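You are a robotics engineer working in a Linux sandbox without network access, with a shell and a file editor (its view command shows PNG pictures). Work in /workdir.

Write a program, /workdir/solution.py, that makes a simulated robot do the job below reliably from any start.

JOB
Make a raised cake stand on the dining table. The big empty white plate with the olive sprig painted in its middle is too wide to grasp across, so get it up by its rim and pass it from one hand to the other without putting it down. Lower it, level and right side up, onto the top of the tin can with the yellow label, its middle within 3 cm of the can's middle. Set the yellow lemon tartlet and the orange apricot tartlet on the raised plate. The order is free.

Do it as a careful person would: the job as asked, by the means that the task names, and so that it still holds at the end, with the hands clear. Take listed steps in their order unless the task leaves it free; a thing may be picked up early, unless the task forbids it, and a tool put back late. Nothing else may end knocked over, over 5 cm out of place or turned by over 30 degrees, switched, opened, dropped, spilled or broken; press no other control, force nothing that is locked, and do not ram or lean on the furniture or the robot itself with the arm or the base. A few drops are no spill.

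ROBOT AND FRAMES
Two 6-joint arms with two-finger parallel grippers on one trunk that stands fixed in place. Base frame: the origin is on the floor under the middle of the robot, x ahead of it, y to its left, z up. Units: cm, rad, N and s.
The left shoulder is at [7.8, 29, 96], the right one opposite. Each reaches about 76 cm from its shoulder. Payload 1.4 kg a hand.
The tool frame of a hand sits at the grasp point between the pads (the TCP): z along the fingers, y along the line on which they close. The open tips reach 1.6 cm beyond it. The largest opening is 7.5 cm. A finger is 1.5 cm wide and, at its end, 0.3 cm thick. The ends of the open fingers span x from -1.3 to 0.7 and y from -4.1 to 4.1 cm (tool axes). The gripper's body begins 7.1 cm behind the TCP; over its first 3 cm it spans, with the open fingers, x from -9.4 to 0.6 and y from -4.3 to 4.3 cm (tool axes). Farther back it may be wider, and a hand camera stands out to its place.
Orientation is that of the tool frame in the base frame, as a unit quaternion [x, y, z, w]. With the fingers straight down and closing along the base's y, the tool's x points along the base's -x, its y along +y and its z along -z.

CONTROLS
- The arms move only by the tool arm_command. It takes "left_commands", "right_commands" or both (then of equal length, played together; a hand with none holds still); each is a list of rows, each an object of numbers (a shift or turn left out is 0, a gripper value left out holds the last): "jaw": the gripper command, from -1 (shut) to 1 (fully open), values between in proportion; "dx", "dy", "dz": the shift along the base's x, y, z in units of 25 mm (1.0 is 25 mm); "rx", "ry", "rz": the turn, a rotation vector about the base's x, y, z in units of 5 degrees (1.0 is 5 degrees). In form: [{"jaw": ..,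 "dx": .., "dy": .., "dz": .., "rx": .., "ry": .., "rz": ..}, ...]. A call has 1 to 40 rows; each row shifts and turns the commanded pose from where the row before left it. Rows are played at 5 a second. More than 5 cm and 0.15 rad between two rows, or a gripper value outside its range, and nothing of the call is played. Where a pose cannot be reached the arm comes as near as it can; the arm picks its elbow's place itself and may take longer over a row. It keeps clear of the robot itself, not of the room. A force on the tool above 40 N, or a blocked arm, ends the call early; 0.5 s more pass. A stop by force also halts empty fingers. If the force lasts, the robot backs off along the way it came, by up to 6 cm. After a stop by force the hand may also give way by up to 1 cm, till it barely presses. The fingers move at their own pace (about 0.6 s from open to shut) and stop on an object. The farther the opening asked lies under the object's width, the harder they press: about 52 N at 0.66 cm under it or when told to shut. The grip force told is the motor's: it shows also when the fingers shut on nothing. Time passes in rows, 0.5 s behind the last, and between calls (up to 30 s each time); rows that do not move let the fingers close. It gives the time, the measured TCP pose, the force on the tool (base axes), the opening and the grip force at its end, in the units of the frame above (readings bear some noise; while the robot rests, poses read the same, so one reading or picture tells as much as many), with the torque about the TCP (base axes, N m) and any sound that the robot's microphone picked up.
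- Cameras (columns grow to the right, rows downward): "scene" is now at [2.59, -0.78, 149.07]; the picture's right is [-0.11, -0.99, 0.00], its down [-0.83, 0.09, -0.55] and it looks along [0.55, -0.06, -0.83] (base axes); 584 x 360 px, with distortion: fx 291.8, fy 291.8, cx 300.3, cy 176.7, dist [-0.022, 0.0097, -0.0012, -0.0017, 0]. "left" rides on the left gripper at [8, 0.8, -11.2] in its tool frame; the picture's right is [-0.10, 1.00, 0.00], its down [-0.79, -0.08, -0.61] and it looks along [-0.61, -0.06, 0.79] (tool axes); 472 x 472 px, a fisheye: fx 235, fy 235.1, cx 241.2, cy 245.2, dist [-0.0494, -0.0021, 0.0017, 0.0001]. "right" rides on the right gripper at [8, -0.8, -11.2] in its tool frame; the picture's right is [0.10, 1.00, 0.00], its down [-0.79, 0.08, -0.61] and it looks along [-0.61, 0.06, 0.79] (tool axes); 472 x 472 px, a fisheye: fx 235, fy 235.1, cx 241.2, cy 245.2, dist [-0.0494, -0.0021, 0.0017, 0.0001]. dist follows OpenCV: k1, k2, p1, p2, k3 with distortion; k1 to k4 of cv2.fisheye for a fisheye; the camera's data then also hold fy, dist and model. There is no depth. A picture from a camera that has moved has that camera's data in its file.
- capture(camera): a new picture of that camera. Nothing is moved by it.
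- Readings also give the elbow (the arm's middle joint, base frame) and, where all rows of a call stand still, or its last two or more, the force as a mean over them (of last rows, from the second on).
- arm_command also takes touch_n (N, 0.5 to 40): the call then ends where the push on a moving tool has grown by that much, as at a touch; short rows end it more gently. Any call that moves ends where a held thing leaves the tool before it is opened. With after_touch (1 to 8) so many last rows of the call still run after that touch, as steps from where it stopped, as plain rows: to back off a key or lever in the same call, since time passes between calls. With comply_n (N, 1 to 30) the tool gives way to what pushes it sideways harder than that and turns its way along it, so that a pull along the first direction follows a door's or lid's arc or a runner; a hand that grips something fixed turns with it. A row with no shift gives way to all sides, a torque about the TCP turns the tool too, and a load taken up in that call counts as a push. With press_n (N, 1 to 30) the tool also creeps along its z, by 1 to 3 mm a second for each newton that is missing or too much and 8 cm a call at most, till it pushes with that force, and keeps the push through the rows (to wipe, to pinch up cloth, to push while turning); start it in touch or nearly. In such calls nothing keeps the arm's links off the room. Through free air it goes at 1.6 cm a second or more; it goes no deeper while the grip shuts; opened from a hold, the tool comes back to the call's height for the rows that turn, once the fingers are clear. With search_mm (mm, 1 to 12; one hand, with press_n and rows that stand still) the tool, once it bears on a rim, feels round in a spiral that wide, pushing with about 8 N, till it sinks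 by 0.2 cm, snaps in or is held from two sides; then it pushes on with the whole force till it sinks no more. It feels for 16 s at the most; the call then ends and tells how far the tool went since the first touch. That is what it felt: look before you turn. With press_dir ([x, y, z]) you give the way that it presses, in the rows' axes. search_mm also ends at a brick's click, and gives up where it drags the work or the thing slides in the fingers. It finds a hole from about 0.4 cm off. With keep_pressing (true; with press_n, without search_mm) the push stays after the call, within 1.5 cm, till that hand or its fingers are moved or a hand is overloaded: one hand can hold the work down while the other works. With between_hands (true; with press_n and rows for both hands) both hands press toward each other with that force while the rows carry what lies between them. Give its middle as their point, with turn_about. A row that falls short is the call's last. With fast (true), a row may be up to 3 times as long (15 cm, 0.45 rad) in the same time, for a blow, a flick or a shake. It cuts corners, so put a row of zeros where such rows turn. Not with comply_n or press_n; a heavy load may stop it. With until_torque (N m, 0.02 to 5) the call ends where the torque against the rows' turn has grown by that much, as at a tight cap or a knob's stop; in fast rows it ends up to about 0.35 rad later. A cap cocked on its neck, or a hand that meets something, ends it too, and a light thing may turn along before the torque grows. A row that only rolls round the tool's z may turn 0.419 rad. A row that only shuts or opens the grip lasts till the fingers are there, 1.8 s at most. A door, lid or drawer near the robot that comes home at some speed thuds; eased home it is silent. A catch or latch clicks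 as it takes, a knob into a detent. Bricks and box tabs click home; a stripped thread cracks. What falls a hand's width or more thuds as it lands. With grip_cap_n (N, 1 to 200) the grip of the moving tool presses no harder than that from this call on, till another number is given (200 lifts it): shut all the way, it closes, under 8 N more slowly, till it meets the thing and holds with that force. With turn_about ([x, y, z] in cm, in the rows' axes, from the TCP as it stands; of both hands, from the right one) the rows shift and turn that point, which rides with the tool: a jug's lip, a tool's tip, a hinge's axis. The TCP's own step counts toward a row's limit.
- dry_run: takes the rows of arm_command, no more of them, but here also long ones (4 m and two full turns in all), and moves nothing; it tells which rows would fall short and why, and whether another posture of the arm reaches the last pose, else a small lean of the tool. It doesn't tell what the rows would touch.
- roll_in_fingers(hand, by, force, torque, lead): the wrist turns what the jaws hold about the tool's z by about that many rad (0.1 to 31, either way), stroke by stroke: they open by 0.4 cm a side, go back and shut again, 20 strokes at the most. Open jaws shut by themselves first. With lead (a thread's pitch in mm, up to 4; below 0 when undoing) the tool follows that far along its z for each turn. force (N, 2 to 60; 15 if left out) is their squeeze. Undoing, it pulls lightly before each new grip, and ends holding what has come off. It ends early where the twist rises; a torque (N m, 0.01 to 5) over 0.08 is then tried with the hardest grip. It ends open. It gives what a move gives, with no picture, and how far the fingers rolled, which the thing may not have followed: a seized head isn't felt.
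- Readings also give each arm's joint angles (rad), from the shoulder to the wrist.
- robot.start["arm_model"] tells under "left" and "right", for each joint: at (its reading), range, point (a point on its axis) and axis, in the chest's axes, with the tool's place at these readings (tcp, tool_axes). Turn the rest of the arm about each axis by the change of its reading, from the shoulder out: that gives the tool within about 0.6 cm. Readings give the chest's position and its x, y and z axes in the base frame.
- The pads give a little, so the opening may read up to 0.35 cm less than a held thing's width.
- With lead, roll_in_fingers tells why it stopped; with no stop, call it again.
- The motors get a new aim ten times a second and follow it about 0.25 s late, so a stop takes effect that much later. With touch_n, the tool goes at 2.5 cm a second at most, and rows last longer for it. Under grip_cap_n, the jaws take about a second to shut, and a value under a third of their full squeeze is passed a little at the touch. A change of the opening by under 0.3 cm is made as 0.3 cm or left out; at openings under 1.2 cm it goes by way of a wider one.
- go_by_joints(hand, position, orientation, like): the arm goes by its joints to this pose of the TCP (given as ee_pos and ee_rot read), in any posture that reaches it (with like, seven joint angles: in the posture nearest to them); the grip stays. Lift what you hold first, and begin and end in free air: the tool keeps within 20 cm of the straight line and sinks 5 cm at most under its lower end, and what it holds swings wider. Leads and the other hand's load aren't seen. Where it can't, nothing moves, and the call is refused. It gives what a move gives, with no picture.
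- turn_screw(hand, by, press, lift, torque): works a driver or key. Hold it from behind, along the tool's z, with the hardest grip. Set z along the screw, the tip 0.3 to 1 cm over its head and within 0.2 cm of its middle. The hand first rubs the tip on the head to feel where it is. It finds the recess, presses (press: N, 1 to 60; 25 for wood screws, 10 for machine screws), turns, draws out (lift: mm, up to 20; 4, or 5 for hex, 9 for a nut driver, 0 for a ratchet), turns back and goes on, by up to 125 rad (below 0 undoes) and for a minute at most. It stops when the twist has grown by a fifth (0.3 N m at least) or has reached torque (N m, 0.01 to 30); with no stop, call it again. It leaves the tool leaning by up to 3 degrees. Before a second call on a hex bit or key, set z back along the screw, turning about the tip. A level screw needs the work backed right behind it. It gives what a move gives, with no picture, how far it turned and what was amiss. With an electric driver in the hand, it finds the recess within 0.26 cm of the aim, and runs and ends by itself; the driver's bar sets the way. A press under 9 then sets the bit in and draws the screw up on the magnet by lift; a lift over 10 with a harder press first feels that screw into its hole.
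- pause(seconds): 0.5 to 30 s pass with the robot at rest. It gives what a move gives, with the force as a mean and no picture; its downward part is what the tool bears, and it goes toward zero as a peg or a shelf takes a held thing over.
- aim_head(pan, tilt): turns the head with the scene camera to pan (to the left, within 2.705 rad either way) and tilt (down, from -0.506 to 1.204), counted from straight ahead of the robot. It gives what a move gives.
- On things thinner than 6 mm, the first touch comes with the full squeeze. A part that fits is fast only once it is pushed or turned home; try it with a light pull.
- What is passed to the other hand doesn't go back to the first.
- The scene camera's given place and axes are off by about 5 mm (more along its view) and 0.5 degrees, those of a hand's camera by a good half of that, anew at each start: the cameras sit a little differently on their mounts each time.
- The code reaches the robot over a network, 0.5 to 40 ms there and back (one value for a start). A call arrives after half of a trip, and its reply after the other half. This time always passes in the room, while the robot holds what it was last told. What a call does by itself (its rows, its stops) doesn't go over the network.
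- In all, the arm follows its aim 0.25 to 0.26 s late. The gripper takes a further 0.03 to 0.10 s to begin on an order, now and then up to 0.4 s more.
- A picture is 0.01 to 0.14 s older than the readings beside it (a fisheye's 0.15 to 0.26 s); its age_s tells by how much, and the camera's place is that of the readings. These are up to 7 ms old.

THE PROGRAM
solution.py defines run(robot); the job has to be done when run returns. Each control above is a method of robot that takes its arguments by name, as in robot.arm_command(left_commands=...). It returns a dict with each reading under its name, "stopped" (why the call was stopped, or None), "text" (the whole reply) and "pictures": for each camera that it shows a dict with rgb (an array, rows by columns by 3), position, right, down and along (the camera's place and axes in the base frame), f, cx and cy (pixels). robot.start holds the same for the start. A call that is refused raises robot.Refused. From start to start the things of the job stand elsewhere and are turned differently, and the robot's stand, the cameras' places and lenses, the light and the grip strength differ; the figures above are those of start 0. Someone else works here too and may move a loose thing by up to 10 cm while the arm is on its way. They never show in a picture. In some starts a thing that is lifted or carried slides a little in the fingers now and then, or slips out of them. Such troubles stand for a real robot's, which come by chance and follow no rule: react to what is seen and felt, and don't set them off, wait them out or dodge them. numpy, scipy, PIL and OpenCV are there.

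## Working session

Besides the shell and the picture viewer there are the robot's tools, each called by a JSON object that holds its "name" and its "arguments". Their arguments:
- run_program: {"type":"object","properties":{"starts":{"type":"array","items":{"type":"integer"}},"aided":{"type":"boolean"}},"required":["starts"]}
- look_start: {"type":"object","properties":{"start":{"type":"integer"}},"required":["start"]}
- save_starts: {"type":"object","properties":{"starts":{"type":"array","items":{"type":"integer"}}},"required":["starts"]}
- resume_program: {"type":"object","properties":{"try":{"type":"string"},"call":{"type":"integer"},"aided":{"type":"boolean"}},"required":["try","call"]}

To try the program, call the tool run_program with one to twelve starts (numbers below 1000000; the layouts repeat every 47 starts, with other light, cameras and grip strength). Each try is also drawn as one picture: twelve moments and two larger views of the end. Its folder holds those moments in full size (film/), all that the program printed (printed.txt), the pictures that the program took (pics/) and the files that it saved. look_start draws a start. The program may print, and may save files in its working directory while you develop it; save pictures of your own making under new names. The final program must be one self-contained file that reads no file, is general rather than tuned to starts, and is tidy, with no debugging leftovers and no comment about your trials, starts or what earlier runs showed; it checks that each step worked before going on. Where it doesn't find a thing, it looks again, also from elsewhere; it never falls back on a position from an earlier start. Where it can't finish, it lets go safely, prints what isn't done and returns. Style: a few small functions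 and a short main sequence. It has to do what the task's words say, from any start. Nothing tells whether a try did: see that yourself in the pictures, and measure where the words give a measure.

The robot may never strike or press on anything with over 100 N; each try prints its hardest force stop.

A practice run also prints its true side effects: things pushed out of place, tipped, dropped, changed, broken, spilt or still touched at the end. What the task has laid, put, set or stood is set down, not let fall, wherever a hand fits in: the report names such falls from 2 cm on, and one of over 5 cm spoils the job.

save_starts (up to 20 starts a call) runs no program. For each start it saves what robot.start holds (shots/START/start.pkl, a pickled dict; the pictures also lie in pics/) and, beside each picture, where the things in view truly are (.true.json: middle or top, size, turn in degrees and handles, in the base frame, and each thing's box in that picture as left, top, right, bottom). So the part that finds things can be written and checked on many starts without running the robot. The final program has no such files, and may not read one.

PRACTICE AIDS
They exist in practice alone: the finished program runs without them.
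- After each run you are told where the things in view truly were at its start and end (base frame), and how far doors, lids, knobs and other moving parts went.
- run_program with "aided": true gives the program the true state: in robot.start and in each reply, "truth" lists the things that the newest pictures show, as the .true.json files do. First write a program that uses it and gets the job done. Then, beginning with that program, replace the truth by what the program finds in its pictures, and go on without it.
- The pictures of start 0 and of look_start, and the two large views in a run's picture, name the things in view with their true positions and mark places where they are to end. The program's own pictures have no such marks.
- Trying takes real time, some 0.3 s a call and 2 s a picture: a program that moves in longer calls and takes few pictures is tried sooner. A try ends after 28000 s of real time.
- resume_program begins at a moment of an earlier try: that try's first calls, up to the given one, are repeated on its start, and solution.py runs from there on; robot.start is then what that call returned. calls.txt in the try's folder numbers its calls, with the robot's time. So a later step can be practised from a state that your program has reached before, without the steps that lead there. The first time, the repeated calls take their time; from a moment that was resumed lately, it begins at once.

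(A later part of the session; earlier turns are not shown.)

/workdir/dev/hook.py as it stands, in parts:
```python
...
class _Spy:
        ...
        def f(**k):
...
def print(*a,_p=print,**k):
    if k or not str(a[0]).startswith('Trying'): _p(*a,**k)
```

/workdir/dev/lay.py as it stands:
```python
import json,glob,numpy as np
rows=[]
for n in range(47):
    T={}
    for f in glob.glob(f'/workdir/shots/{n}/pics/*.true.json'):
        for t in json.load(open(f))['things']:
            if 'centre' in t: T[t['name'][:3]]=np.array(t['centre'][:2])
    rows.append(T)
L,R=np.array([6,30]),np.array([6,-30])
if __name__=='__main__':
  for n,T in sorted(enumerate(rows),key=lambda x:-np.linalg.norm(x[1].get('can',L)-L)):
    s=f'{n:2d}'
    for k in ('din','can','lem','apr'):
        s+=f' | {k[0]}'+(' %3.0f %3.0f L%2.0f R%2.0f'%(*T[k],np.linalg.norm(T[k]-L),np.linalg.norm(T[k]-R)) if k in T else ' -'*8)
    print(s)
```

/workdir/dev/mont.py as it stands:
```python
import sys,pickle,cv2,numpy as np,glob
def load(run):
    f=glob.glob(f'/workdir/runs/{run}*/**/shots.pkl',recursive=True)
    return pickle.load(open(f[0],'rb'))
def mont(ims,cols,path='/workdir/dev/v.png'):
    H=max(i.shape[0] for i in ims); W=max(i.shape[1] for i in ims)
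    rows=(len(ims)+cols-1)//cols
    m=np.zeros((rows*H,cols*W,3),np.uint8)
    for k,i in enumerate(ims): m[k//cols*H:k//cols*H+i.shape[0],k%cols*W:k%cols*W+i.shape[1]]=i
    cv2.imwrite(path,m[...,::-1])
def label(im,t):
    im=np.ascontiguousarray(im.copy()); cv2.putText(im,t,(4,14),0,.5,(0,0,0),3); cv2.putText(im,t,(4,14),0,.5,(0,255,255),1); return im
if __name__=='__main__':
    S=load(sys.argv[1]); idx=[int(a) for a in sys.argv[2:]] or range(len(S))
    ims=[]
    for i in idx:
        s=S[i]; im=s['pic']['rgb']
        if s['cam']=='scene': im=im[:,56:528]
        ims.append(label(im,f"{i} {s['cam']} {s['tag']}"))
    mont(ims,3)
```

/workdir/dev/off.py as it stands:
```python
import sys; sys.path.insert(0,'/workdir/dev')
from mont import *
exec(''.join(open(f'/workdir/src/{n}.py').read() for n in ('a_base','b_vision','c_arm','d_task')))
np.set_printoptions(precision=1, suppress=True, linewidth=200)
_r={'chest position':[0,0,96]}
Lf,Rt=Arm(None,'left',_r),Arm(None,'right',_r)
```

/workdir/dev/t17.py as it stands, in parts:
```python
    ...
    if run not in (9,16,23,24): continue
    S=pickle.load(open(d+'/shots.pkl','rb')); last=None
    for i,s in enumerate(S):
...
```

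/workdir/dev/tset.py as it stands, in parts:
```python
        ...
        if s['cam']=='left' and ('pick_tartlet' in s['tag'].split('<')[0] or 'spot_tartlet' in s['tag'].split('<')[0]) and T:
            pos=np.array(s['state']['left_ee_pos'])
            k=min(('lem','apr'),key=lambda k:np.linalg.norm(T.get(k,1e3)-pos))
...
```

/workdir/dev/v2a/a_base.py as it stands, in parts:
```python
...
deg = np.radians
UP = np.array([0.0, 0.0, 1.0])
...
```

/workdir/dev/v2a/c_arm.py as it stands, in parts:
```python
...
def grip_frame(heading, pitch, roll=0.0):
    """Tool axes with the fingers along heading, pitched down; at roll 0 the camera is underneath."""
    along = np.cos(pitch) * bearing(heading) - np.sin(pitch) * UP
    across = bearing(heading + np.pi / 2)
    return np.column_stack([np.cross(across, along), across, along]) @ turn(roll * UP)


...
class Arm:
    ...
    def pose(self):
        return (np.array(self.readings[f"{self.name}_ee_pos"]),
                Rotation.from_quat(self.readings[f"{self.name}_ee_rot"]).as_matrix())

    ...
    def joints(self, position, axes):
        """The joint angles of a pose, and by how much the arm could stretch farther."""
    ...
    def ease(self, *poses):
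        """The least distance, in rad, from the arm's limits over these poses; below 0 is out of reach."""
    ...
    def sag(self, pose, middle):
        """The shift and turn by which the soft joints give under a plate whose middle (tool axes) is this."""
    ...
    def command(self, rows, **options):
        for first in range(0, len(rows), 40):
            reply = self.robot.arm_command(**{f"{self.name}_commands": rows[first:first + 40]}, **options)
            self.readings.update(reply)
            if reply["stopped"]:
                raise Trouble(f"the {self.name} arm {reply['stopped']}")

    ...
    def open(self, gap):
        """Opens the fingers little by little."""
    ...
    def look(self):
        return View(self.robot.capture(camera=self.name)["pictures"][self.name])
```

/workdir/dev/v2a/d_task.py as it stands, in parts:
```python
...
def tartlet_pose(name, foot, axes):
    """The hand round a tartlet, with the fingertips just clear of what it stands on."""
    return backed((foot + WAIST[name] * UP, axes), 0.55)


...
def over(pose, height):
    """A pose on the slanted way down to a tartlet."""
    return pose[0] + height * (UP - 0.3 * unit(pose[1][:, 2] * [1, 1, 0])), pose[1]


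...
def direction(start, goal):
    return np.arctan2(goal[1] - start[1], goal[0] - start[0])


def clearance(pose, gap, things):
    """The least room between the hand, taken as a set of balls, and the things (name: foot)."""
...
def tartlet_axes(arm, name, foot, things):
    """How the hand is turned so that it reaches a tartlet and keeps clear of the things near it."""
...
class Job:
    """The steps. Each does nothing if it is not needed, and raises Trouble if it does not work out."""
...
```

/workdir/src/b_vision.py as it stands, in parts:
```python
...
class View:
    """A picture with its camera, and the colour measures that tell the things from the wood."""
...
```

View /workdir/dev/v.png

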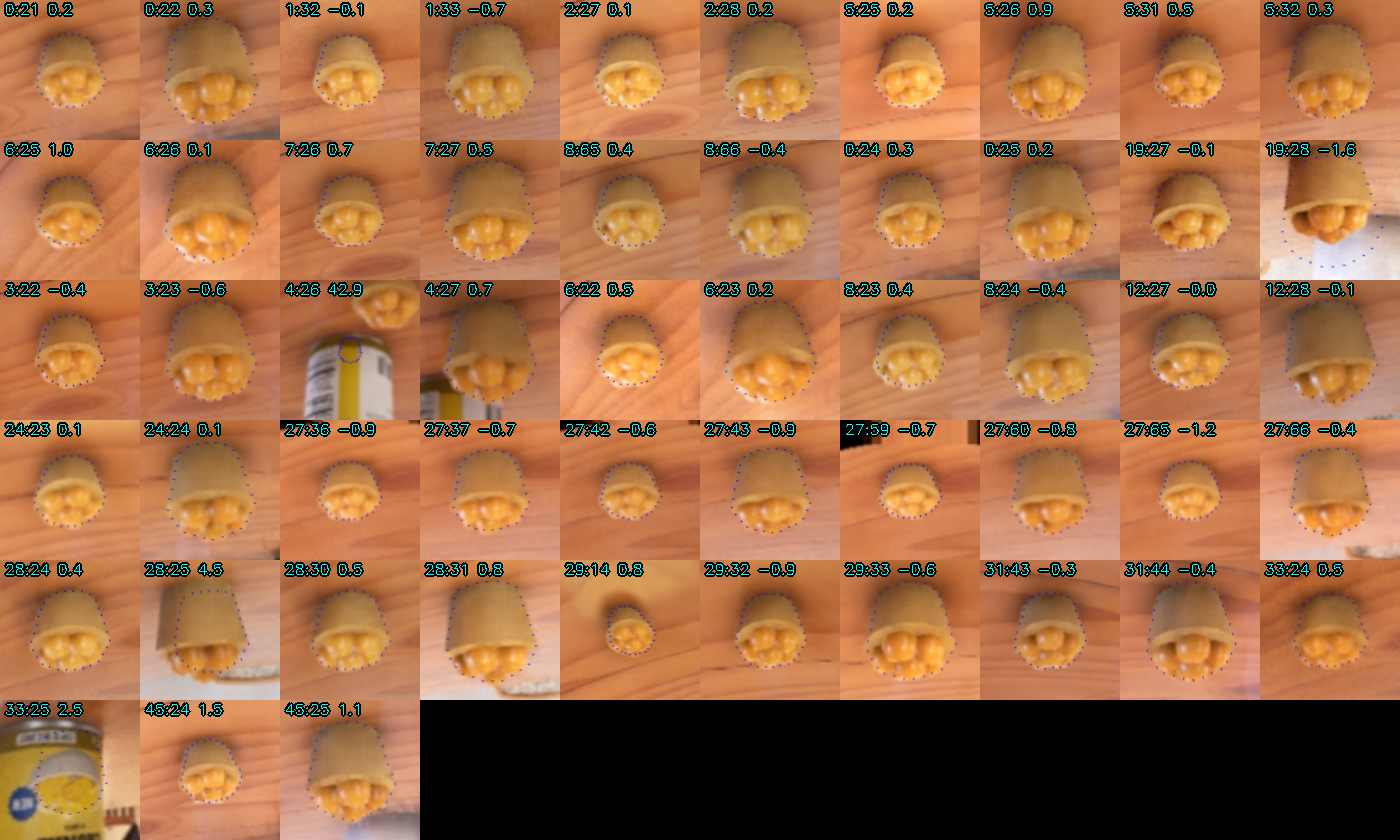

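```bash
cd /workdir && grep -n "SOFT_GRIP *=" dev/old/*.py; for d in runs/016_* runs/024_*; do echo -n "$d "; grep -E "pick_tartlet" $d/log.txt | grep -E " g[34]\.[0-9]+ [1-9]" | awk '{print $(NF-1), $NF}' | uniq | tr '\n' ';'; echo; done; awk '/^#27 /,/^#60 /' runs/024_start29/log.txt | grep -v "fit plate" | cut -c1-170; grep -n "\[can" runs/024_start29/log.txt | cut -c1-200
```

```text
dev/old/d_task.py:9:SOFT_GRIP = 2.5                 # N; far too little to dent a tartlet
runs/016_start1 g4.28 4N;g4.28 5N;g4.28 4N;g3.86 2N;
runs/016_start2 g4.29 4N;g3.86 3N;
runs/016_start3 g4.28 4N;g3.86 3N;
runs/016_start4 
runs/016_start5 g4.37 6N;g3.73 5N;
runs/016_start6 g4.28 6N;g4.28 4N;g4.12 2N;g4.06 1N;
runs/016_start7 g4.3 6N;g3.8 5N;g3.8 4N;
runs/016_start8 g4.22 6N;g4.24 7N;g4.24 6N;g3.92 3N;g3.92 4N;
runs/024_start12 g4.52 1N;g3.77 3N;
runs/024_start24 g4.37 6N;g4.03 2N;g4.03 3N;
runs/024_start27 g4.29 6N;
runs/024_start28 g4.29 4N;g4.13 1N;g4.13 2N;
runs/024_start29 g4.29 6N;g4.06 1N;g4.06 2N;
runs/024_start31 g4.29 6N;g4.03 2N;
runs/024_start33 g4.29 6N;g4.03 3N;g4.03 2N;
runs/024_start45 g4.3 5N;g3.81 4N;
#27 carry:589<spot_tartlet:727 PIC11 scene
#28 carry:596<spot_tartlet:727 t39 r [ 44.7 -32.8  94.5] [29 12 88] F[ 3  0 -8] g0.32 58N 
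#29 carry:597<spot_tartlet:727 PIC12 scene [din [ 53.5 -28.6  93.5] 0]
#30 tartlets_on_table:716<spot_tartlet:728 PIC13 scene
      fit can [55.6  2.8 77.5] ax[0. 0.] q0.76
#31 spot_tartlet:733<pick_tartlet:742 t44 l [ 49.6  24.1 100.5] [-35  50  -1] F[-4  0 -2] g7.51 0N 
#32 spot_tartlet:734<pick_tartlet:742 PIC14 left
      fit lemon [67.5  5.4 78.3] ax[0. 0.] q0.98
#33 pick_tartlet:744<serve:781 PIC15 scene [din [ 53.5 -28.5  93.5] 0]
#34 pick_tartlet:746<serve:781 t49 l [61.8  7.  97.8] [-17  41   0] F[-7  3 -2] g7.51 0N 
#35 pick_tartlet:748<serve:781 t51 l [64.1  6.3 90.7] [-16  42   0] F[-6  3  0] g7.51 0N 
#36 pick_tartlet:748<serve:781 t52 l [64.2  6.2 90.8] [-16  42   0] F[0 0 0] g7.51 0N 
#37 pick_tartlet:749<serve:781 PIC16 left
      fit lemon [65.9  5.9 78.4] ax[0. 0.] q0.87
#38 pick_tartlet:748<serve:781 t54 l [64.8  6.2 87. ] [-16  39  -1] F[ 0 -2  3] g7.51 0N 
#39 pick_tartlet:748<serve:781 t55 l [64.8  6.  86.8] [-16  39  -1] F[-2  1  4] g7.51 0N 
#40 pick_tartlet:749<serve:781 PIC17 left [lem [61.3 12.2 76.5] 0]
      fit lemon [61.2 11.4 77.8] ax[0. 0.] q0.62
!!!! TROUBLE the lemon tartlet is not where it was
#42 withdraw:796<clear_hands:805 t60 l [58.3  8.5 99.4] [-15  46   1] F[ 0  1 -2] g7.51 0N 
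#43 withdraw:798<clear_hands:805 t66 l [ 22.1  49.  103.1] [30 79  1] F[2 1 2] g7.51 0N 
#44 serve:778 PIC18 scene [can [55.3  2.6 76.5] 0]
      on plate [] [0.04, 0.04, 0.02]
#45 tartlets_on_table:716<spot_tartlet:725 PIC19 scene
      fit can [54.7  3.  77.5] ax[0. 0.] q0.80
#46 pick_tartlet:744<serve:781 PIC20 scene [din [ 53.5 -28.6  93.5] 0]
#47 pick_tartlet:746<serve:781 t72 l [57.  18.  97.8] [-59  38  -1] F[-6 -1 -2] g7.51 0N 
#48 pick_tartlet:748<serve:781 t74 l [59.  15.8 91.2] [-59  37   1] F[0 1 2] g7.51 0N 
#49 pick_tartlet:748<serve:781 t75 l [58.5 16.  90.2] [-60  38   0] F[0 0 1] g7.51 0N 
#50 pick_tartlet:749<serve:781 PIC21 left
      fit lemon [62.2 11.5 77.6] ax[0. 0.] q0.89
#51 pick_tartlet:748<serve:781 t77 l [60.7 13.3 84.3] [-60  39  -1] F[-7  2  0] g7.51 0N 
#52 pick_tartlet:748<serve:781 t78 l [61.3 13.2 84.4] [-60  38   0] F[0 0 1] g7.51 0N 
#53 pick_tartlet:749<serve:781 PIC22 left
      fit lemon [61.7 11.5 77.5] ax[0. 0.] q0.78
#54 pick_tartlet:753<serve:781 t81 l [61.8 11.9 79.8] [-59  38   1] F[-1  1  1] g7.51 0N 
#55 pick_tartlet:753<serve:781 t82 l [61.6 11.9 79.5] [-59  38   0] F[4 0 2] g7.48 0N 
#56 pick_tartlet:754<serve:781 t87 l [61.7 11.8 79.4] [-58  38   1] F[2 1 1] g4.29 6N 
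#57 pick_tartlet:758<serve:781 t90 l [58.1 16.2 94. ] [-61  40  -3] F[-1 -1 -4] g4.29 6N 
#58 place_tartlet:764<serve:782 t93 l [ 41.9  13.2 106.1] [-38  37   2] F[3 0 0] g4.29 6N 
#59 carry:589<place_tartlet:765 PIC23 scene [lem [ 42.1  13.8 102.8] 3]
#60 carry:596<place_tartlet:765 t98 r [ 46.4 -14.3  95.2] [57  8 89] F[-3  0 -4] g0.32 58N 
3:#5 search:535<lift_plate:656 PIC0 scene [din [ 59.7 -23.2  76.5] 0] [can [56.   2.3 76.5] 0] [lem [65.7  6.7 76.5] 0] [apr [58.9 28.2 76.5] 0]
69:#44 serve:778 PIC18 scene [can [55.3  2.6 76.5] 0]
```

```bash
cd /workdir && awk '/^#83 /,/^#148 /' runs/024_start45/log.txt | cut -c1-150
```

```text
#83 serve:778 PIC29 scene [lem [53.7 -1.5 94.8] 1] [apr [50.2 -9.4 94.7] 1]
      fit plate [52.5 -6.1 94.4] ax[0.4 0.2] q0.90
      on plate ['lemon', 'apricot'] [0.45, 0.17, 0.05]
#84 carry:589<hand_over:670 PIC30 scene
      fit plate [52.5 -6.1 94.4] ax[0.5 0.3] q0.90
#85 take_rim:632<hand_over:670 t154 l [ 46.   11.  108.7] [-67  12 -90] F[-1  0  1] g5.36 0N 
#86 take_rim:634<hand_over:670 PIC31 left
      fit plate [52.9 -6.3 92.4] ax[ 4.1 -0.9] q0.89
      fit plate [52.6 -3.7 95.7] ax[-4.6 -1.1] q0.53
#87 take_rim:635<hand_over:670 t156 l [ 47.5   8.5 103.3] [-69  14 -94] F[-3  1  0] g5.36 0N 
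#88 take_rim:635<hand_over:670 t157 l [ 47.7   8.3 103.1] [-69  14 -93] F[0 0 1] g5.36 0N 
#89 take_rim:634<hand_over:670 PIC32 left
      fit plate [53.4 -6.2 92.5] ax[ 3.6 -1.2] q0.65
      fit plate [53.4 -6.1 92.5] ax[ 3.7 -1.3] q0.67
#90 take_rim:635<hand_over:670 t158 l [ 47.8   8.4 100.4] [-69  15 -93] F[0 1 2] g5.36 0N 
#91 take_rim:636<hand_over:670 PIC33 left
      fit plate [54.1 -6.9 92.1] ax[ 3.6 -0.5] q0.72
      fit plate [54.  -7.  92.1] ax[ 3.6 -0.5] q0.71
#92 take_rim:637<hand_over:670 t161 l [48.5  7.5 94.7] [-68  14 -93] F[0 0 2] g5.36 0N 
#93 take_rim:638<hand_over:670 t164 l [50.3  1.8 93.1] [-69  14 -94] F[-4  2  2] g5.36 0N 
#94 take_rim:638<hand_over:670 t165 l [50.7  1.8 93.4] [-68  14 -93] F[-4  1  1] g5.36 0N 
#95 pinch:603<take_rim:639 t166 l [50.7  1.7 93.4] [-68  13 -93] F[-2  1  2] g0.92 54N 
#96 hand_over:671 PIC34 scene [din [52.9 -5.8 93.7] 1] [lem [53.7 -1.5 94.7] 1] [apr [50.2 -9.4 94.6] 1]
      fit plate [52.4 -6.1 94.4] ax[ 1.1 -0. ] q0.81
#97 hand_over:673 t169 l [50.6  1.6 93.4] [-69  13 -94] F[ 0  2 -4] g0.88 54N 
#98 hand_over:675 PIC35 scene [din [52.6 -6.  93.4] 3] [lem [53.5 -1.7 94.4] 3] [apr [49.9 -9.5 94.3] 3]
      fit plate [52.2 -6.2 94. ] ax[ 2.5 -0.6] q0.81
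#99 withdraw:793<hand_over:677 t172 r [ 46.5 -14.1  94.6] [54 12 86] F[ 1  0 -2] g5.02 0N 
#100 withdraw:794<hand_over:677 t174 r [ 42.1 -20.2  96.7] [54 12 85] F[ 3  1 -2] g5.02 0N 
#101 withdraw:796<hand_over:677 t176 r [ 40.4 -22.2 104.7] [54 12 86] F[-1  2 -1] g5.02 0N 
#102 withdraw:798<hand_over:677 t182 r [ 22.  -48.9 102.5] [-28  80   0] F[-1  2 -1] g5.02 0N 
#103 carry:589<lower_onto_can:690 PIC36 scene [din [52.6 -6.  93. ] 5] [lem [53.6 -1.7 94.1] 5] [apr [50.  -9.6 94. ] 5]
      fit plate [52.  -6.2 93.8] ax[ 5.2 -2.1] q0.91
#104 carry:596<lower_onto_can:690 t187 l [65.6  3.  92.5] [-43  13 -88] F[-7  2 -3] g0.88 54N 
#105 carry:597<lower_onto_can:690 PIC37 scene [din [70.2 -2.7 92.7] 4] [lem [69.2  1.5 93.9] 4] [apr [69.2 -7.2 93.3] 4]
      fit plate [69.5 -3.1 93.2] ax[ 1.6 -3.5] q0.88
#106 carry:596<lower_onto_can:690 t188 l [66.3  2.9 93.5] [-41  10 -89] F[ 3  0 -5] g0.88 54N 
#107 carry:597<lower_onto_can:690 PIC38 scene [din [71.2 -2.2 94. ] 1] [lem [70.  2. 95.] 1] [apr [70.4 -6.6 94.8] 1]
      fit plate [70.4 -2.5 94.7] ax[ 0.7 -1.1] q0.88
#108 carry:596<lower_onto_can:690 t190 l [65.9  2.2 94.1] [-42   9 -90] F[-2  0 -4] g0.88 54N 
#109 carry:597<lower_onto_can:690 PIC39 scene [din [70.7 -3.  94.8] 1] [lem [69.5  1.3 95.7] 1] [apr [69.8 -7.3 95.7] 1]
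      fit plate [70.1 -3.3 95.3] ax[0.2 0.5] q0.87
#110 carry:589<lower_onto_can:691 PIC40 scene
      fit plate [70.1 -3.3 95.3] ax[0.2 0.5] q0.88
#111 carry:596<lower_onto_can:691 t192 l [65.4  2.1 90.3] [-45  10 -90] F[-6  2 -3] g0.88 54N 
#112 carry:597<lower_onto_can:691 PIC41 scene [din [69.8 -3.6 90.9] 1] [lem [68.9  0.7 91.8] 1] [apr [68.8 -7.9 91.8] 1]
      fit plate [69.1 -4.  91.5] ax[1.6 0.3] q0.88
#113 carry:596<lower_onto_can:691 t193 l [66.1  2.5 90.7] [-42   9 -88] F[ 3 -1 -6] g0.88 54N 
#114 carry:597<lower_onto_can:691 PIC42 scene [din [70.8 -2.9 91.4] 2] [lem [69.6  1.4 92.3] 2] [apr [69.8 -7.3 92.2] 2]
      fit plate [70.2 -3.3 91.9] ax[-0.9 -0.3] q0.88
#115 can_is_below:684<lower_onto_can:692 PIC43 left
      fit can [73.  -2.9 74.8] ax[-3.6  0.6] q0.62
#116 lower_onto_can:693<set_on_can:705 t195 l [65.7  2.5 89.8] [-41   8 -88] F[ 0  0 -4] g0.88 54N 
#117 can_is_below:684<lower_onto_can:694 PIC44 left [din [70.5 -2.7 90.7] 3] [lem [69.2  1.6 91.6] 3] [apr [69.5 -7.1 91.5] 3]
      fit can [71.4 -2.2 76.5] ax[-4.5  0.8] q0.42
#118 carry:589<lower_onto_can:696 PIC45 scene
      fit plate [69.6 -3.  91.4] ax[-1.8 -0.1] q0.87
#119 carry:596<lower_onto_can:696 t197 l [65.5  2.4 90.8] [-41  11 -89] F[-1  1 -8] g0.88 54N 
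#120 carry:597<lower_onto_can:696 PIC46 scene [din [70.4 -2.7 91.2] 1] [lem [69.2  1.5 92.2] 1] [apr [69.6 -7.1 92. ] 1]
      fit plate [69.6 -3.1 91.7] ax[ 1.4 -0.8] q0.88
#121 carry:596<lower_onto_can:696 t199 l [66.2  2.  94.1] [-43   9 -89] F[ 0 -1 -8] g0.88 55N 
#122 carry:597<lower_onto_can:696 PIC47 scene [din [70.8 -3.5 94.7] 1] [lem [69.7  0.8 95.6] 1] [apr [69.7 -7.9 95.6] 1]
      fit plate [70.2 -3.9 95.2] ax[ 0. -0.] q0.88
#123 carry:589<set_on_can:708 PIC48 scene
      fit plate [70.2 -3.9 95.2] ax[-0.  0.] q0.88
#124 carry:596<set_on_can:708 t205 l [41.5 29.  96.8] [-20   7 -85] F[ 3  0 -9] g0.88 54N 
#125 carry:597<set_on_can:708 PIC49 scene [din [47.8 26.4 97.9] 5] [lem [45.1 29.9 98.8] 5] [apr [48.5 21.9 98.5] 5]
      fit plate [47.5 26.  98. ] ax[-3.1 -2.3] q0.87
#126 carry:596<set_on_can:708 t207 l [41.8 28.4 94.3] [-26   9 -89] F[-2 -1 -1] g0.88 54N 
#127 carry:597<set_on_can:708 PIC50 scene [din [47.9 25.1 95. ] 1] [lem [45.6 28.9 95.9] 1] [apr [48.3 20.6 95.9] 1]
      fit plate [47.6 24.7 95. ] ax[-0.5  0.1] q0.73
#128 search:535<set_on_can:709 PIC51 scene
      fit can [69.8 -3.4 78.1] ax[0. 0.] q0.84
#129 carry:589<lower_onto_can:690 PIC52 scene
      fit plate [47.6 24.7 95.1] ax[-0.4  0.1] q0.74
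#130 carry:596<lower_onto_can:690 t213 l [66.6  2.5 94. ] [-48   8 -90] F[-8  3 -4] g0.88 54N 
#131 carry:597<lower_onto_can:690 PIC53 scene [din [70.8 -3.2 94.8] 2] [lem [70.   1.2 95.6] 2] [apr [69.4 -7.4 95.8] 2]
      fit plate [70.  -3.6 95.4] ax[0.  1.9] q0.89
#132 carry:596<lower_onto_can:690 t215 l [65.9  2.2 91.4] [-42  11 -89] F[  7  -1 -10] g0.88 54N 
#133 carry:597<lower_onto_can:690 PIC54 scene [din [70.7 -3.  91.7] 2] [lem [69.6  1.2 92.7] 2] [apr [69.9 -7.4 92.5] 2]
      fit plate [70.  -3.4 92.2] ax[ 1.9 -1.2] q0.88
#134 carry:596<lower_onto_can:690 t216 l [66.   2.3 93.9] [-43   9 -89] F[ 3 -1 -8] g0.88 54N 
#135 carry:597<lower_onto_can:690 PIC55 scene [din [70.6 -3.3 94.5] 1] [lem [69.5  1.  95.4] 1] [apr [69.6 -7.6 95.3] 1]
      fit plate [70.  -3.6 94.9] ax[-0.1 -0.3] q0.88
#136 carry:589<lower_onto_can:691 PIC56 scene
      fit plate [70.  -3.6 95. ] ax[-0.1 -0.3] q0.88
#137 carry:596<lower_onto_can:691 t218 l [65.8  2.4 94. ] [-43   7 -88] F[ 2 -1 -5] g0.88 54N 
#138 carry:597<lower_onto_can:691 PIC57 scene [din [70.3 -3.2 95.1] 4] [lem [69.1  1.1 95.9] 4] [apr [69.2 -7.5 96. ] 4]
      fit plate [69.7 -3.6 95.6] ax[-2.8  0.8] q0.89
#139 carry:596<lower_onto_can:691 t220 l [65.6  2.7 90.3] [-41  10 -89] F[-4  1 -2] g0.88 54N 
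#140 carry:597<lower_onto_can:691 PIC58 scene [din [70.5 -2.5 90.9] 1] [lem [69.2  1.7 91.8] 1] [apr [69.6 -6.9 91.7] 1]
      fit plate [69.7 -2.9 91.5] ax[ 0.8 -0.5] q0.86
#141 lower_onto_can:693<set_on_can:705 t222 l [65.4  2.4 87.9] [-41  11 -89] F[-5  1 -2] g0.88 54N 
#142 set_on_can:706 t224 l [64.6  2.7 87.3] [-41  11 -89] F[ 5 -2 -2] g0.88 54N 
#143 withdraw:793<set_on_can:707 t226 l [64.7  2.8 87.3] [-40  11 -89] F[0 0 0] g1.58 0N  NOTE left hand out of reach, approached as far as the arm ca
#144 withdraw:793<set_on_can:707 t228 l [64.7  2.8 87.3] [-40  11 -89] F[ 1 -1  1] g4.98 0N 
#145 withdraw:794<set_on_can:707 t231 l [58.9  7.4 90.5] [-40  12 -90] F[ 3 -1 -2] g4.98 0N 
#146 withdraw:796<set_on_can:707 t234 l [ 55.5  10.2 105.1] [-40  12 -90] F[ 1  0 -3] g4.98 0N 
#147 withdraw:798<set_on_can:707 t242 l [ 21.9  49.  102.9] [28 80 -2] F[ 0 -3  0] g4.98 0N 
#148 shortcomings:823 PIC59 scene [din [69.7 -2.4 88. ] 0] [lem [68.4  1.8 88.9] 0] [apr [68.9 -6.7 88.9] 0]
```

```bash
cd /workdir && cat > dev/t20.py <<'E'
from off import *
import re
for d in sorted(glob.glob('/workdir/runs/02[34]_*') if len(sys.argv)<2 else sum((glob.glob(f'/workdir/runs/{r}_*') for r in sys.argv[1:]),[])):
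    S=pickle.load(open(d+'/shots.pkl','rb')); L=open(d+'/log.txt').read().split('\n')
    tr=lambda s,k:[np.array(t['centre']) for t in s['truth'] if t['name'].startswith(k)][0]
    can=[(s,f) for s in S if s['cam']=='scene' for f in s.get('fits',[]) if f[0]=='can' and f[1][2]>.5][-1]
    C=can[1][1][0]; Ct=tr(can[0],'can')
    last=S[-1]; P=[f for f in last['fits'] if f[0]=='plate'][-1][1][0]; Pt=tr(last,'din')
    sight=C+5.75*UP-View(last['pic']).place; C2=C+sight*(P[2]-11.5-C[2])/sight[2]
    hov=[s for s in S if s['cam']=='scene' and 'lower_onto_can' in s['tag']][-1]
    n=int(hov['tag'].split()[0][1:]); z0=hov['state']['left_ee_pos']
    seq=[np.array(re.findall(r'-?[\d.]+',l[l.index('['):])[:3],float) for l in L if l.startswith('#') and int(l.split()[0][1:])>n and ' l [' in l][:3]
    print(d[-11:].strip('/s'),'true off',(Pt-Ct)[:2],'err',((P-C)-(Pt-Ct))[:2],'corrected',((P-C2)-(Pt-Ct))[:2],'dz',round(P[2]-11.5-C[2],1),'| hover',round(tr(hov,'din')[2]-88.9,1),*[np.round(q-z0,1) for q in seq])
E
python3 dev/t20.py; cat > dev/t21.py <<'E'
from off import *
from lay import rows
for n,T in enumerate(rows):
    F={k:np.array([*T[k[:3]],76.5]) for k in ('can','lemon','apricot') if k[:3] in T}
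    s=''
    for name,th in (('lemon',('can','apricot')),('apricot',('can',))):
        if name not in F: continue
        things={k:F[k] for k in th if k in F}
        ax=tartlet_axes(Lf,name,F[name],things); g=tartlet_pose(name,F[name],ax)
        room=min(clearance(over(g,h),7.5,things) for h in (0,2.5,5,11)); e=Lf.ease(g,over(g,10))
        if room<2 or e<.1: s+=f" {name} h{np.degrees(direction([0,0],ax[:,2])-direction(Lf.base,F[name])):.0f} p{np.degrees(-np.arcsin(ax[2,2])):.0f} room {room:.1f} ease {e:.2f}"
    if s: print(n,s)
E
python3 dev/t21.py
```

```text
023_start0 true off [-0.4  0.2] err [-0.  0.] corrected [-0.1  0. ] dz -0.1 | hover 3.0 [-0.   0.  -2.9] [-0.3  0.1 -3.1] [-0.6  0.1 -2.8]
023_start19 true off [-0.4  0.3] err [ 0.4 -0. ] corrected [ 0.3 -0. ] dz -0.2 | hover 3.4 [ 0.  -0.  -2.9] [-0.1 -0.  -3.6] [-0.1 -0.  -3.4]
023_start3 true off [-0.4  0.4] err [0.5 0.1] corrected [0.4 0.1] dz -0.1 | hover 2.5 [-0.1 -0.1 -2.1] [-0.5  0.2 -2.7] [-0.8 -0.  -1.8]
023_start4 true off [-0.8  0.1] err [0.4 0.1] corrected [-0.  0.] dz -0.4 | hover 3.1 [ 0.1  0.  -2.6] [-0.3  0.1 -3.2] [-0.3  0.  -2.5]
023_start6 true off [-0.7 -0.3] err [0.1 0.2] corrected [0.1 0.1] dz -0.0 | hover 2.9 [-0.4 -0.1 -2.4] [-0.7 -0.1 -3.1] [-1.1 -0.2 -3. ]
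023_start8 true off [-0.3  0.2] err [-0.2  0.1] corrected [-0.2  0. ] dz 0.0 | hover 3.0 [-0.4  0.1 -2.6] [-0.8  0.2 -3.1] [-0.8  0.3 -3.2]
024_start12 true off [-1.6  0.7] err [-0.2  0.2] corrected [-0.   0.2] dz 0.1 | hover 2.7 [-0.1  0.  -2.7] [-1.7  0.8 -3.2] [-1.8  0.9 -3. ]
024_start24 true off [-0.1  0.4] err [-0.4 -0. ] corrected [0. 0.] dz 0.3 | hover 1.5 [ 0.2  0.1 -1.3] [-0.5  0.4 -1.8] [-0.6  0.2 -1.1]
024_start27 true off [-0.2  0.2] err [-0.1 -0. ] corrected [-0.1 -0. ] dz -0.0 | hover 2.6 [-0.4 -0.5 -2.5] [-0.6 -0.4 -2.7] [-0.5 -0.4 -2.5]
024_start28 true off [-0.9  1.3] err [-0.3  0.1] corrected [-0.   0.1] dz 0.2 | hover 2.3 [-0.1 -0.1 -2.2] [-1.6  0.7 -2.7] [-1.6  0.8 -2.8]
024_start29 true off [-0.6 -0.2] err [0.2 0.1] corrected [0.1 0.1] dz -0.2 | hover 3.2 [ 0.1  0.1 -2.8] [-0.1  0.1 -3.3] [-0.3  0.  -3. ]
024_start31 true off [-0.2  0. ] err [0. 0.] corrected [0.1 0. ] dz 0.1 | hover 3.2 [-0.1  0.  -3. ] [-0.1  0.  -3.3] [-0.3  0.1 -3.5]
024_start33 true off [-0.1  0.3] err [-0.4  0. ] corrected [-0.  0.] dz 0.4 | hover 2.2 [-0.3 -0.  -2.1] [-0.7  0.1 -2.4] [-0.8 -0.  -2.3]
024_start45 true off [-1.9  0.4] err [0.7 0.2] corrected [-0.1  0.2] dz -0.8 | hover 2.9 [-0.2 -0.3 -2.4] [-1.  0. -3.] [-0.9  0.1 -3. ]
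9  lemon h36 p38 room 1.7 ease 0.28
19  apricot h-12 p32 room 0.4 ease 0.15
27  apricot h0 p32 room 4.2 ease -0.45
28  apricot h0 p32 room 15.8 ease -0.02
29  lemon h-30 p42 room -0.8 ease 0.27
33  apricot h-12 p32 room 1.5 ease -0.00
```

```bash
cd /workdir && cat > dev/t22.py <<'E'
from off import *
for d in sorted(glob.glob('/workdir/runs/02[34]_*')):
    S=pickle.load(open(d+'/shots.pkl','rb'))
    hov=[s for s in S if s['cam']=='scene' and 'lower_onto_can' in s['tag']][-1]
    Lf.readings=hov['state']|{'chest position':[0,0,96]}
    P=hov['fits'][-1][1][0]; pose=Lf.pose
    sg=Lf.sag(pose,(P-pose[0])@pose[1])
    print(d[-8:],sg[:3],np.degrees(sg[3:]),np.degrees(Lf.joints(*pose)[0]).round(),round(Lf.ease(pose),2))
E
python3 dev/t22.py; awk '/^#112 /,/^#136 /' runs/024_start12/log.txt | cut -c1-150
```

```text
3_start0 [-0.7  0.5 -4.7] [4.3 7.6 1.1] [-20.  56.  65. -34. -46. -81.] 0.59
_start19 [-0.5  0.4 -3.7] [2.7 7.  2.6] [ -4.  47.  81. -29. -54. -72.] 0.75
3_start3 [-1.2  0.3 -5.8] [ 2.9 10.2  0.5] [ -6.  54.  70. -41. -32. -80.] 0.61
3_start4 [-1.1  0.4 -4.4] [2.4 8.1 1.3] [ -1.  44.  89. -41. -40. -75.] 0.68
3_start6 [-0.6  0.2 -3.9] [1.2 7.4 1.8] [  3.  55.  67. -30. -54. -74.] 0.71
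3_start8 [-0.7  0.6 -4.2] [3.9 7.2 1.7] [-15.  47.  85. -39. -47. -82.] 0.58
_start12 [-1.8  1.  -8.6] [ 7.8 12.  -0.3] [-28.  73.  34. -20.   4. -95.] 0.22
_start24 [-1.3  0.4 -5.9] [ 1.9 10.7  1.1] [ -3.  69.  43. -22. -36. -82.] 0.36
_start27 [-1.2  0.5 -4. ] [2.8 7.9 1.4] [ -4.  38. 106. -48. -38. -79.] 0.56
_start28 [-1.9  1.2 -8.3] [ 8.5 11.2 -0.4] [-32.  70.  41. -24.   8. -90.] 0.33
_start29 [-0.5  0.3 -2.9] [1.8 6.5 1.8] [ -3.  33. 108. -50. -56. -67.] 0.53
_start31 [-0.2  0.3 -3.5] [3.8 5.5 2.3] [-21.  59.  57. -20. -62. -69.] 0.63
_start33 [-1.2  0.5 -5.4] [3.2 9.1 1.1] [ -8.  61.  60. -30. -36. -80.] 0.61
_start45 [-1.4  0.6 -5.8] [4.5 9.3 0.5] [-15.  58.  69. -40. -26. -84.] 0.53
#112 withdraw:798<hand_over:677 t191 r [ 21.9 -49.  102.5] [-29  80   0] F[0 0 0] g4.96 0N 
#113 carry:589<lower_onto_can:690 PIC41 scene [din [51.7 -6.4 93.1] 2] [lem [53.4 -2.5 94. ] 2] [apr [47.1 -6.8 94.1] 2]
      fit plate [52.1 -6.1 94.6] ax[ 1.3 -0.9] q0.90
#114 carry:596<lower_onto_can:690 t198 l [72.  -9.1 92.9] [-24  16 -86] F[-7  5 -4] g0.41 54N 
#115 carry:597<lower_onto_can:690 PIC42 scene [din [ 80.8 -12.6  90.2] 9] [lem [79.4 -8.8 91.8] 9] [apr [ 77.7 -16.3  90.7] 9]
      fit plate [ 81.3 -12.3  92. ] ax[ 1.4 -9. ] q0.77
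#116 carry:596<lower_onto_can:690 t200 l [70.7 -8.5 93. ] [-24  13 -94] F[10 -5 -8] g0.41 54N 
#117 carry:597<lower_onto_can:690 PIC43 scene [din [ 79.5 -11.9  90.6] 2] [lem [78.  -7.9 91.6] 2] [apr [ 76.6 -15.5  91.5] 2]
      fit plate [ 79.7 -11.6  92.6] ax[ 2.2 -1.5] q0.82
#118 carry:596<lower_onto_can:690 t202 l [71.  -8.6 94.3] [-24  12 -94] F[ 0  0 -9] g0.41 54N 
#119 carry:597<lower_onto_can:690 PIC44 scene [din [ 79.8 -12.1  92.1] 1] [lem [78.2 -8.  93. ] 1] [apr [ 76.8 -15.6  93.1] 1]
      fit plate [ 80.2 -11.8  94. ] ax[ 1.1 -0.3] q0.84
#120 carry:589<lower_onto_can:691 PIC45 scene
      fit plate [ 80.2 -11.8  94. ] ax[ 1.1 -0.3] q0.84
#121 carry:596<lower_onto_can:691 t203 l [70.8 -8.7 94.5] [-25   9 -94] F[ 5 -4 -6] g0.41 54N 
#122 carry:597<lower_onto_can:691 PIC46 scene [din [ 79.6 -12.4  92.8] 2] [lem [78.  -8.2 93.6] 2] [apr [ 76.4 -15.7  93.7] 2]
      fit plate [ 79.8 -12.   94.8] ax[-1.4  1.1] q0.88
#123 carry:596<lower_onto_can:691 t205 l [70.8 -8.6 94.1] [-25   9 -94] F[ 1  0 -5] g0.41 55N 
#124 carry:597<lower_onto_can:691 PIC47 scene [din [ 79.6 -12.2  92.5] 2] [lem [78.  -8.1 93.3] 2] [apr [ 76.5 -15.6  93.4] 2]
      fit plate [ 80.  -11.9  94.4] ax[-1.3  1. ] q0.88
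#125 carry:596<lower_onto_can:691 t206 l [70.8 -8.5 92.5] [-25  11 -94] F[-2  1 -4] g0.41 54N 
#126 carry:597<lower_onto_can:691 PIC48 scene [din [ 79.5 -12.2  90.7] 1] [lem [78.  -8.1 91.6] 1] [apr [ 76.4 -15.6  91.7] 1]
      fit plate [ 79.9 -11.9  92.7] ax[-0.3  0. ] q0.87
#127 can_is_below:684<lower_onto_can:692 PIC49 left
      fit can [ 79.  -13.   77.5] ax[0.4 4.1] q0.64
#128 lower_onto_can:693<set_on_can:705 t209 l [70.7 -8.5 89.8] [-25  11 -94] F[ 1  0 -3] g0.41 54N 
#129 can_is_below:684<lower_onto_can:694 PIC50 left [din [ 79.4 -12.1  88.1] 0] [lem [77.9 -8.  88.9] 0] [apr [ 76.3 -15.5  89. ] 0]
      fit can [ 79.  -12.9  77.5] ax[0.5 3.9] q0.60
#130 set_on_can:706 t212 l [69.1 -7.7 89.3] [-25  10 -94] F[12 -8 -1] g0.41 54N 
#131 withdraw:793<set_on_can:707 t214 l [69.  -7.6 89.5] [-25  10 -94] F[ 3 -1 -2] g5.03 0N 
#132 withdraw:794<set_on_can:707 t217 l [62.1 -4.1 91.2] [-25  10 -94] F[ 5 -2 -2] g5.03 0N 
#133 withdraw:796<set_on_can:707 t220 l [ 58.4  -2.6 105.5] [-25   9 -94] F[4 0 0] g5.03 0N 
#134 withdraw:798<set_on_can:707 t228 l [ 28.7  39.7 102.8] [ 0 80 -3] F[ 0 -1 -1] g5.03 0N 
#135 withdraw:798<set_on_can:707 t230 l [ 21.9  48.9 102.9] [28 80 -2] F[ 0 -1  0] g5.03 0N 
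#136 shortcomings:823 PIC51 scene [din [ 77.9 -11.3  88. ] 0] [lem [76.4 -7.2 88.9] 0] [apr [ 74.9 -14.7  88.9] 0]
```

```bash
cd /workdir && python3 - <<'E'
import pickle
s=pickle.load(open('shots/27/start.pkl','rb'))
for j in s['arm_model']['left']['joints'] if 'joints' in s['arm_model']['left'] else s['arm_model']['left'].items(): print(j)
E
python3 - <<'E'
import sys; sys.path.insert(0,'/workdir/dev')
from off import *
F={'can':np.array([56,2.3,76.5])}; foot=np.array([65.7,6.7,76.5]); st=direction(Lf.base,foot)
for off in (-54,-48,-42,-36,-30,-24,0,12):
    print(off,[f"{min(clearance(over(g,h),7.5,F) for h in (0,2.5,5)):.1f}/{Lf.ease(g):.2f}/{Lf.ease(over(g,10)):.2f}" for g in [tartlet_pose('lemon',foot,grip_frame(st+deg(off),deg(p))) for p in (36,40,44,48,52)]])
E
```

```text
('at', [0.72536, 0.20176, 0.0, 1.52228, 1.42698, 1.56853, 0.71925])
('range', [[-2.58309, 3.01942], [-1.53589, 2.05949], [0.0, 0.0], [0.03491, 3.05433], [-1.53589, 1.53589], [0.03491, 3.10669], [-2.05949, 2.05949]])
('point', [[6.0, 30.0, -4.09], [7.49, 28.67, 0.0], [7.49, 28.67, 0.0], [11.45, 25.16, 25.86], [30.25, 8.49, 28.05], [33.16, 5.92, 20.62], [30.17, 8.56, 17.13]])
('axis', [[0.0, 0.0, -1.0], [0.6634, 0.7483, 0.0], [0.0, 0.0, 0.0], [0.6634, 0.7483, 0.0], [0.6634, 0.7483, 0.0], [0.7482, -0.6634, -0.0094], [0.0086, -0.0046, 1.0]])
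('slides', [False, False, False, False, False, False, False])
('tcp', [25.66, 8.64, 4.06])
('tool_axes', [[-0.9999, 0.0062, 0.0086], [0.0062, 1.0, 0.0045], [-0.0086, 0.0046, -1.0]])
-54 ['0.2/-0.07/-0.10', '-0.1/-0.15/-0.19', '-0.3/-0.23/-0.28', '-0.5/-0.32/-0.37', '-0.6/-0.41/-0.47']
-48 ['-0.1/0.09/0.10', '-0.3/-0.00/-0.01', '-0.4/-0.10/-0.12', '-0.4/-0.20/-0.22', '-0.4/-0.30/-0.33']
-42 ['-0.4/0.23/0.28', '-0.4/0.13/0.16', '-0.4/0.02/0.04', '-0.4/-0.09/-0.08', '-0.5/-0.21/-0.21']
-36 ['-0.5/0.35/0.43', '-0.6/0.24/0.30', '-0.6/0.12/0.17', '-0.6/0.00/0.04', '-0.5/-0.13/-0.10']
-30 ['-0.8/0.45/0.56', '-0.8/0.34/0.42', '-0.7/0.21/0.28', '-0.7/0.08/0.14', '-0.8/-0.06/-0.00']
-24 ['-1.1/0.54/0.67', '-1.1/0.41/0.53', '-1.1/0.28/0.38', '-1.1/0.14/0.23', '-1.1/-0.00/0.07']
0 ['-1.9/0.68/0.86', '-1.9/0.55/0.71', '-1.9/0.41/0.55', '-1.8/0.26/0.38', '-1.5/0.10/0.21']
12 ['-2.7/0.65/0.81', '-2.4/0.52/0.66', '-2.1/0.38/0.51', '-1.7/0.23/0.34', '-1.4/0.08/0.18']
```

```bash
cd /workdir && cat dev/x.sh; sed -n 34,40p runs/023_start0/calls.txt | cut -c1-160; cat > dev/x2.py <<'E'

def run(robot):
    job=Job(robot); arm=job.left
    for pre in (7.5,5.2):
      for cap in (1,1.5,2):
        arm.command([{"jaw":pre/3.75-1}]*3)
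        t=job.readings['clock']
        arm.command([{"jaw": -1}], grip_cap_n=cap); out=[(round(job.readings['clock']-t,1),arm.gap,job.readings['left_grip_force'])]
        for _ in range(3):
            arm.command([{"jaw": -1}]*4, grip_cap_n=cap); out.append((round(job.readings['clock']-t,1),arm.gap,job.readings['left_grip_force']))
        print(pre,cap,out)
        arm.open(5.8)
E
dev/x.sh dev/x2.py
```

```text
#!/bin/sh
# experiment: src code + given run()
cd /workdir; cat src/a_base.py src/b_vision.py src/c_arm.py src/d_task.py "$1" dev/hook.py > solution.py
34 50.3 s arm_command
35 50.4 s capture
36 52.5 s arm_command
37 57.3 s arm_command
38 60.6 s arm_command
39 63.2 s arm_command
40 63.2 s capture
```

{"name": "resume_program", "arguments": {"try": "023_start0", "call": 36, "aided": true}}

```text
start 0: the program ran to its end; ended at 109 s after 36 calls; force stops 0; side effects: dinner plate is still touched; picture: runs/025_start0/film.png
truly, at the start (base frame, cm): dinner plate middle [52.2, -34.7, 77.4], turned -82.0 degrees; can of fruit middle [62.4, -13.1, 82.2], turned 16.0 degrees; lemon tartlet middle [47.2, 20.0, 78.1], turned -136.0 degrees; apricot tartlet middle [70.9, 23.1, 78.8], turned -56.0 degrees
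truly, at the end (base frame, cm): dinner plate middle [52.0, -34.7, 94.5], turned -92.0 degrees; can of fruit middle [62.4, -13.1, 82.2], turned 16.0 degrees; lemon tartlet middle [47.2, 20.0, 78.1], turned -136.0 degrees; apricot tartlet middle [70.9, 23.1, 78.8], turned -56.0 degrees; wire napkin holder middle [78.0, 39.5, 81.1], turned 166.0 degrees; white napkin middle [78.0, 39.5, 77.8], its own corners [[87.3, 45.0, 77.7], [86.7, 45.2, 77.8], [86.7, 44.7, 77.9], [86.8, 44.5, 78.0]], 27% lying open; flower jug middle [90.1, 24.6, 86.6], turned 130.0 degrees
7.5 1 [(2.7, 4.54, 1.3), (4.1, 4.54, 1.6), (5.4, 4.54, 1.2), (6.8, 4.54, 1.7)]
7.5 1.5 [(2.7, 4.54, 0.6), (4.1, 4.54, 1.2), (5.4, 4.54, 1.2), (6.8, 4.54, 1.1)]
7.5 2 [(2.7, 4.54, 1.5), (4.1, 4.54, 1.3), (5.4, 4.54, 1.6), (6.8, 4.54, 0.7)]
5.2 1 [(1.1, 4.46, 2.5), (2.5, 4.46, 2.4), (3.8, 4.46, 2.4), (5.2, 4.46, 2.5)]
5.2 1.5 [(1.1, 4.39, 5.6), (2.5, 4.39, 5.1), (3.8, 4.39, 5.3), (5.2, 4.39, 5.2)]
5.2 2 [(1.0, 4.46, 2.9), (2.4, 4.46, 2.5), (3.7, 4.46, 2.9), (5.1, 4.46, 2.4)]
```

```bash
cd /workdir && cat > dev/x2.py <<'E'

def run(robot):
    job=Job(robot); arm=job.left
    for n,cap in ((12,2),(1,2),(1,1),(1,3),(1,4),(12,1)):
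      out=[]
      for pre in (7.5,7.43,7.35,6.8,6.3,6.2):
        arm.command([{"jaw":pre/3.75-1}]*3)
        t=job.readings['clock']
        arm.command([{"jaw": -1}]*n, grip_cap_n=cap); a=(round(job.readings['clock']-t,1),arm.gap,job.readings['left_grip_force'])
        arm.command([{"jaw": -1}]*4, grip_cap_n=cap); out.append(f"{a[0]}s {a[1]} {a[2]}>{job.readings['left_grip_force']}")
      print(n,cap,*out,sep=' | ')
    arm.open(5.8)
E
dev/x.sh dev/x2.py
```

```text
(no output)
```

{"name": "resume_program", "arguments": {"try": "023_start0", "call": 36}}

```text
start 0: the program ran to its end; ended at 264 s after 109 calls; force stops 0; side effects: dinner plate is still touched; picture: runs/026_start0/film.png
truly, at the start (base frame, cm): dinner plate middle [52.2, -34.7, 77.4], turned -82.0 degrees; can of fruit middle [62.4, -13.1, 82.2], turned 16.0 degrees; lemon tartlet middle [47.2, 20.0, 78.1], turned -136.0 degrees; apricot tartlet middle [70.9, 23.1, 78.8], turned -56.0 degrees
truly, at the end (base frame, cm): dinner plate middle [52.0, -34.7, 94.5], turned -92.0 degrees; can of fruit middle [62.4, -13.1, 82.2], turned 16.0 degrees; lemon tartlet middle [47.3, 20.0, 78.1], turned -135.0 degrees; apricot tartlet middle [70.9, 23.1, 78.8], turned -56.0 degrees; wire napkin holder middle [78.0, 39.5, 81.1], turned 166.0 degrees; white napkin middle [78.0, 39.5, 77.8], its own corners [[87.3, 45.0, 77.7], [86.7, 45.2, 77.8], [86.7, 44.7, 77.9], [86.8, 44.5, 78.0]], 27% lying open; flower jug middle [90.1, 24.6, 86.6], turned 130.0 degrees
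12 | 2 | 4.9s 4.54 1.3>1.6 | 5.0s 4.46 3.0>2.6 | 4.9s 4.43 2.8>3.4 | 4.4s 4.46 2.1>2.1 | 4.1s 4.5 1.7>1.5 | 4.0s 4.46 2.2>2.6
1 | 2 | 2.7s 4.5 1.7>1.5 | 2.8s 4.39 5.0>5.2 | 2.7s 4.39 4.9>4.9 | 2.2s 4.46 3.1>3.2 | 1.9s 4.43 4.5>4.1 | 2.0s 4.43 4.4>5.0
1 | 1 | 2.8s 4.54 0.8>1.2 | 2.7s 4.46 3.1>2.5 | 2.6s 4.43 2.9>3.4 | 2.3s 4.43 4.4>4.2 | 2.0s 4.54 1.4>0.8 | 1.9s 4.46 2.1>2.1
1 | 3 | 2.8s 4.32 10.4>7.9 | 2.7s 4.46 2.5>2.2 | 3.0s 4.39 5.7>5.1 | 2.1s 4.46 3.4>3.2 | 2.0s 4.39 5.9>5.3 | 1.7s 4.43 3.6>3.4
1 | 4 | 2.9s 4.36 6.1>6.6 | 2.8s 4.43 4.0>3.6 | 2.7s 4.43 3.8>3.5 | 2.2s 4.39 11.0>6.7 | 1.9s 4.39 6.3>5.5 | 1.8s 4.46 2.9>2.9
12 | 1 | 4.9s 4.5 1.8>1.8 | 4.8s 4.46 3.1>3.2 | 4.9s 4.43 3.8>3.7 | 4.4s 4.46 3.1>2.7 | 4.1s 4.5 1.6>1.0 | 4.0s 4.46 2.6>3.0
```

```bash
cd /workdir && cat > dev/x2.py <<'E'

def run(robot):
    job=Job(robot); arm=job.left
    for cap in (2.5,3.5):
      out=[]
      for pre in (7.5,7.43,7.35,6.8,6.3,6.2,6.25,6.05):
        arm.command([{"jaw":pre/3.75-1}]*3)
        arm.command([{"jaw": -1}]*3, grip_cap_n=1); a=(arm.gap,job.readings['left_grip_force'])
        arm.command([{"jaw": -1}]*3, grip_cap_n=cap); out.append(f"{a[0]} {a[1]}>{arm.gap} {job.readings['left_grip_force']}")
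      print(cap,*out,sep=' | ')
    arm.open(5.8)
E
dev/x.sh dev/x2.py
```

```text
(no output)
```

{"name": "resume_program", "arguments": {"try": "023_start0", "call": 36}}

```text
start 0: the program ran to its end; ended at 141 s after 49 calls; force stops 0; side effects: dinner plate is still touched; picture: runs/027_start0/film.png
truly, at the start (base frame, cm): dinner plate middle [52.2, -34.7, 77.4], turned -82.0 degrees; can of fruit middle [62.4, -13.1, 82.2], turned 16.0 degrees; lemon tartlet middle [47.2, 20.0, 78.1], turned -136.0 degrees; apricot tartlet middle [70.9, 23.1, 78.8], turned -56.0 degrees
truly, at the end (base frame, cm): dinner plate middle [52.0, -34.7, 94.5], turned -92.0 degrees; can of fruit middle [62.4, -13.1, 82.2], turned 16.0 degrees; lemon tartlet middle [47.3, 20.0, 78.1], turned -136.0 degrees; apricot tartlet middle [70.9, 23.1, 78.8], turned -56.0 degrees; wire napkin holder middle [78.0, 39.5, 81.1], turned 166.0 degrees; white napkin middle [78.0, 39.5, 77.8], its own corners [[87.3, 45.0, 77.7], [86.7, 45.2, 77.8], [86.7, 44.7, 77.9], [86.8, 44.5, 78.0]], 27% lying open; flower jug middle [90.1, 24.6, 86.6], turned 130.0 degrees
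2.5 | 4.54 1.3>4.36 7.0 | 4.5 2.3>4.5 1.9 | 4.36 5.8>4.36 5.8 | 4.43 4.0>4.43 3.5 | 4.54 0.3>4.36 6.1 | 4.43 3.6>4.43 3.3 | 4.46 2.1>4.46 1.7 | 4.25 7.8>4.36 6.4
3.5 | 4.43 3.1>4.43 3.8 | 4.46 2.2>4.46 2.0 | 4.43 3.5>4.43 3.7 | 4.46 2.2>4.39 4.3 | 4.54 1.5>4.36 5.4 | 4.43 3.3>4.43 3.2 | 4.46 2.4>4.46 2.4 | 4.25 19.0>4.36 6.8
```

```bash
cd /workdir && cat > dev/x2.py <<'E'

def run(robot):
    job=Job(robot); arm=job.left
    for aim in (4.6,4.5,4.4,4.3,4.2):
        arm.command([{"jaw":1}]*3)
        arm.command([{"jaw": aim/3.75-1}]*3, grip_cap_n=2); a=(arm.gap,job.readings['left_grip_force'])
        arm.command([{"jaw":1}]*3)
        arm.command([{"jaw": float(w)/3.75-1} for w in np.linspace(5.5,aim,5)], grip_cap_n=200); print(aim,a,arm.gap,job.readings['left_grip_force'])
    arm.command([{"jaw": -1}]*10, grip_cap_n=200); print(arm.gap,job.readings['left_grip_force'])
    arm.open(5.8); print(job.readings['text'][-300:])
    arm.look()
E
dev/x.sh dev/x2.py
```

```text
(no output)
```

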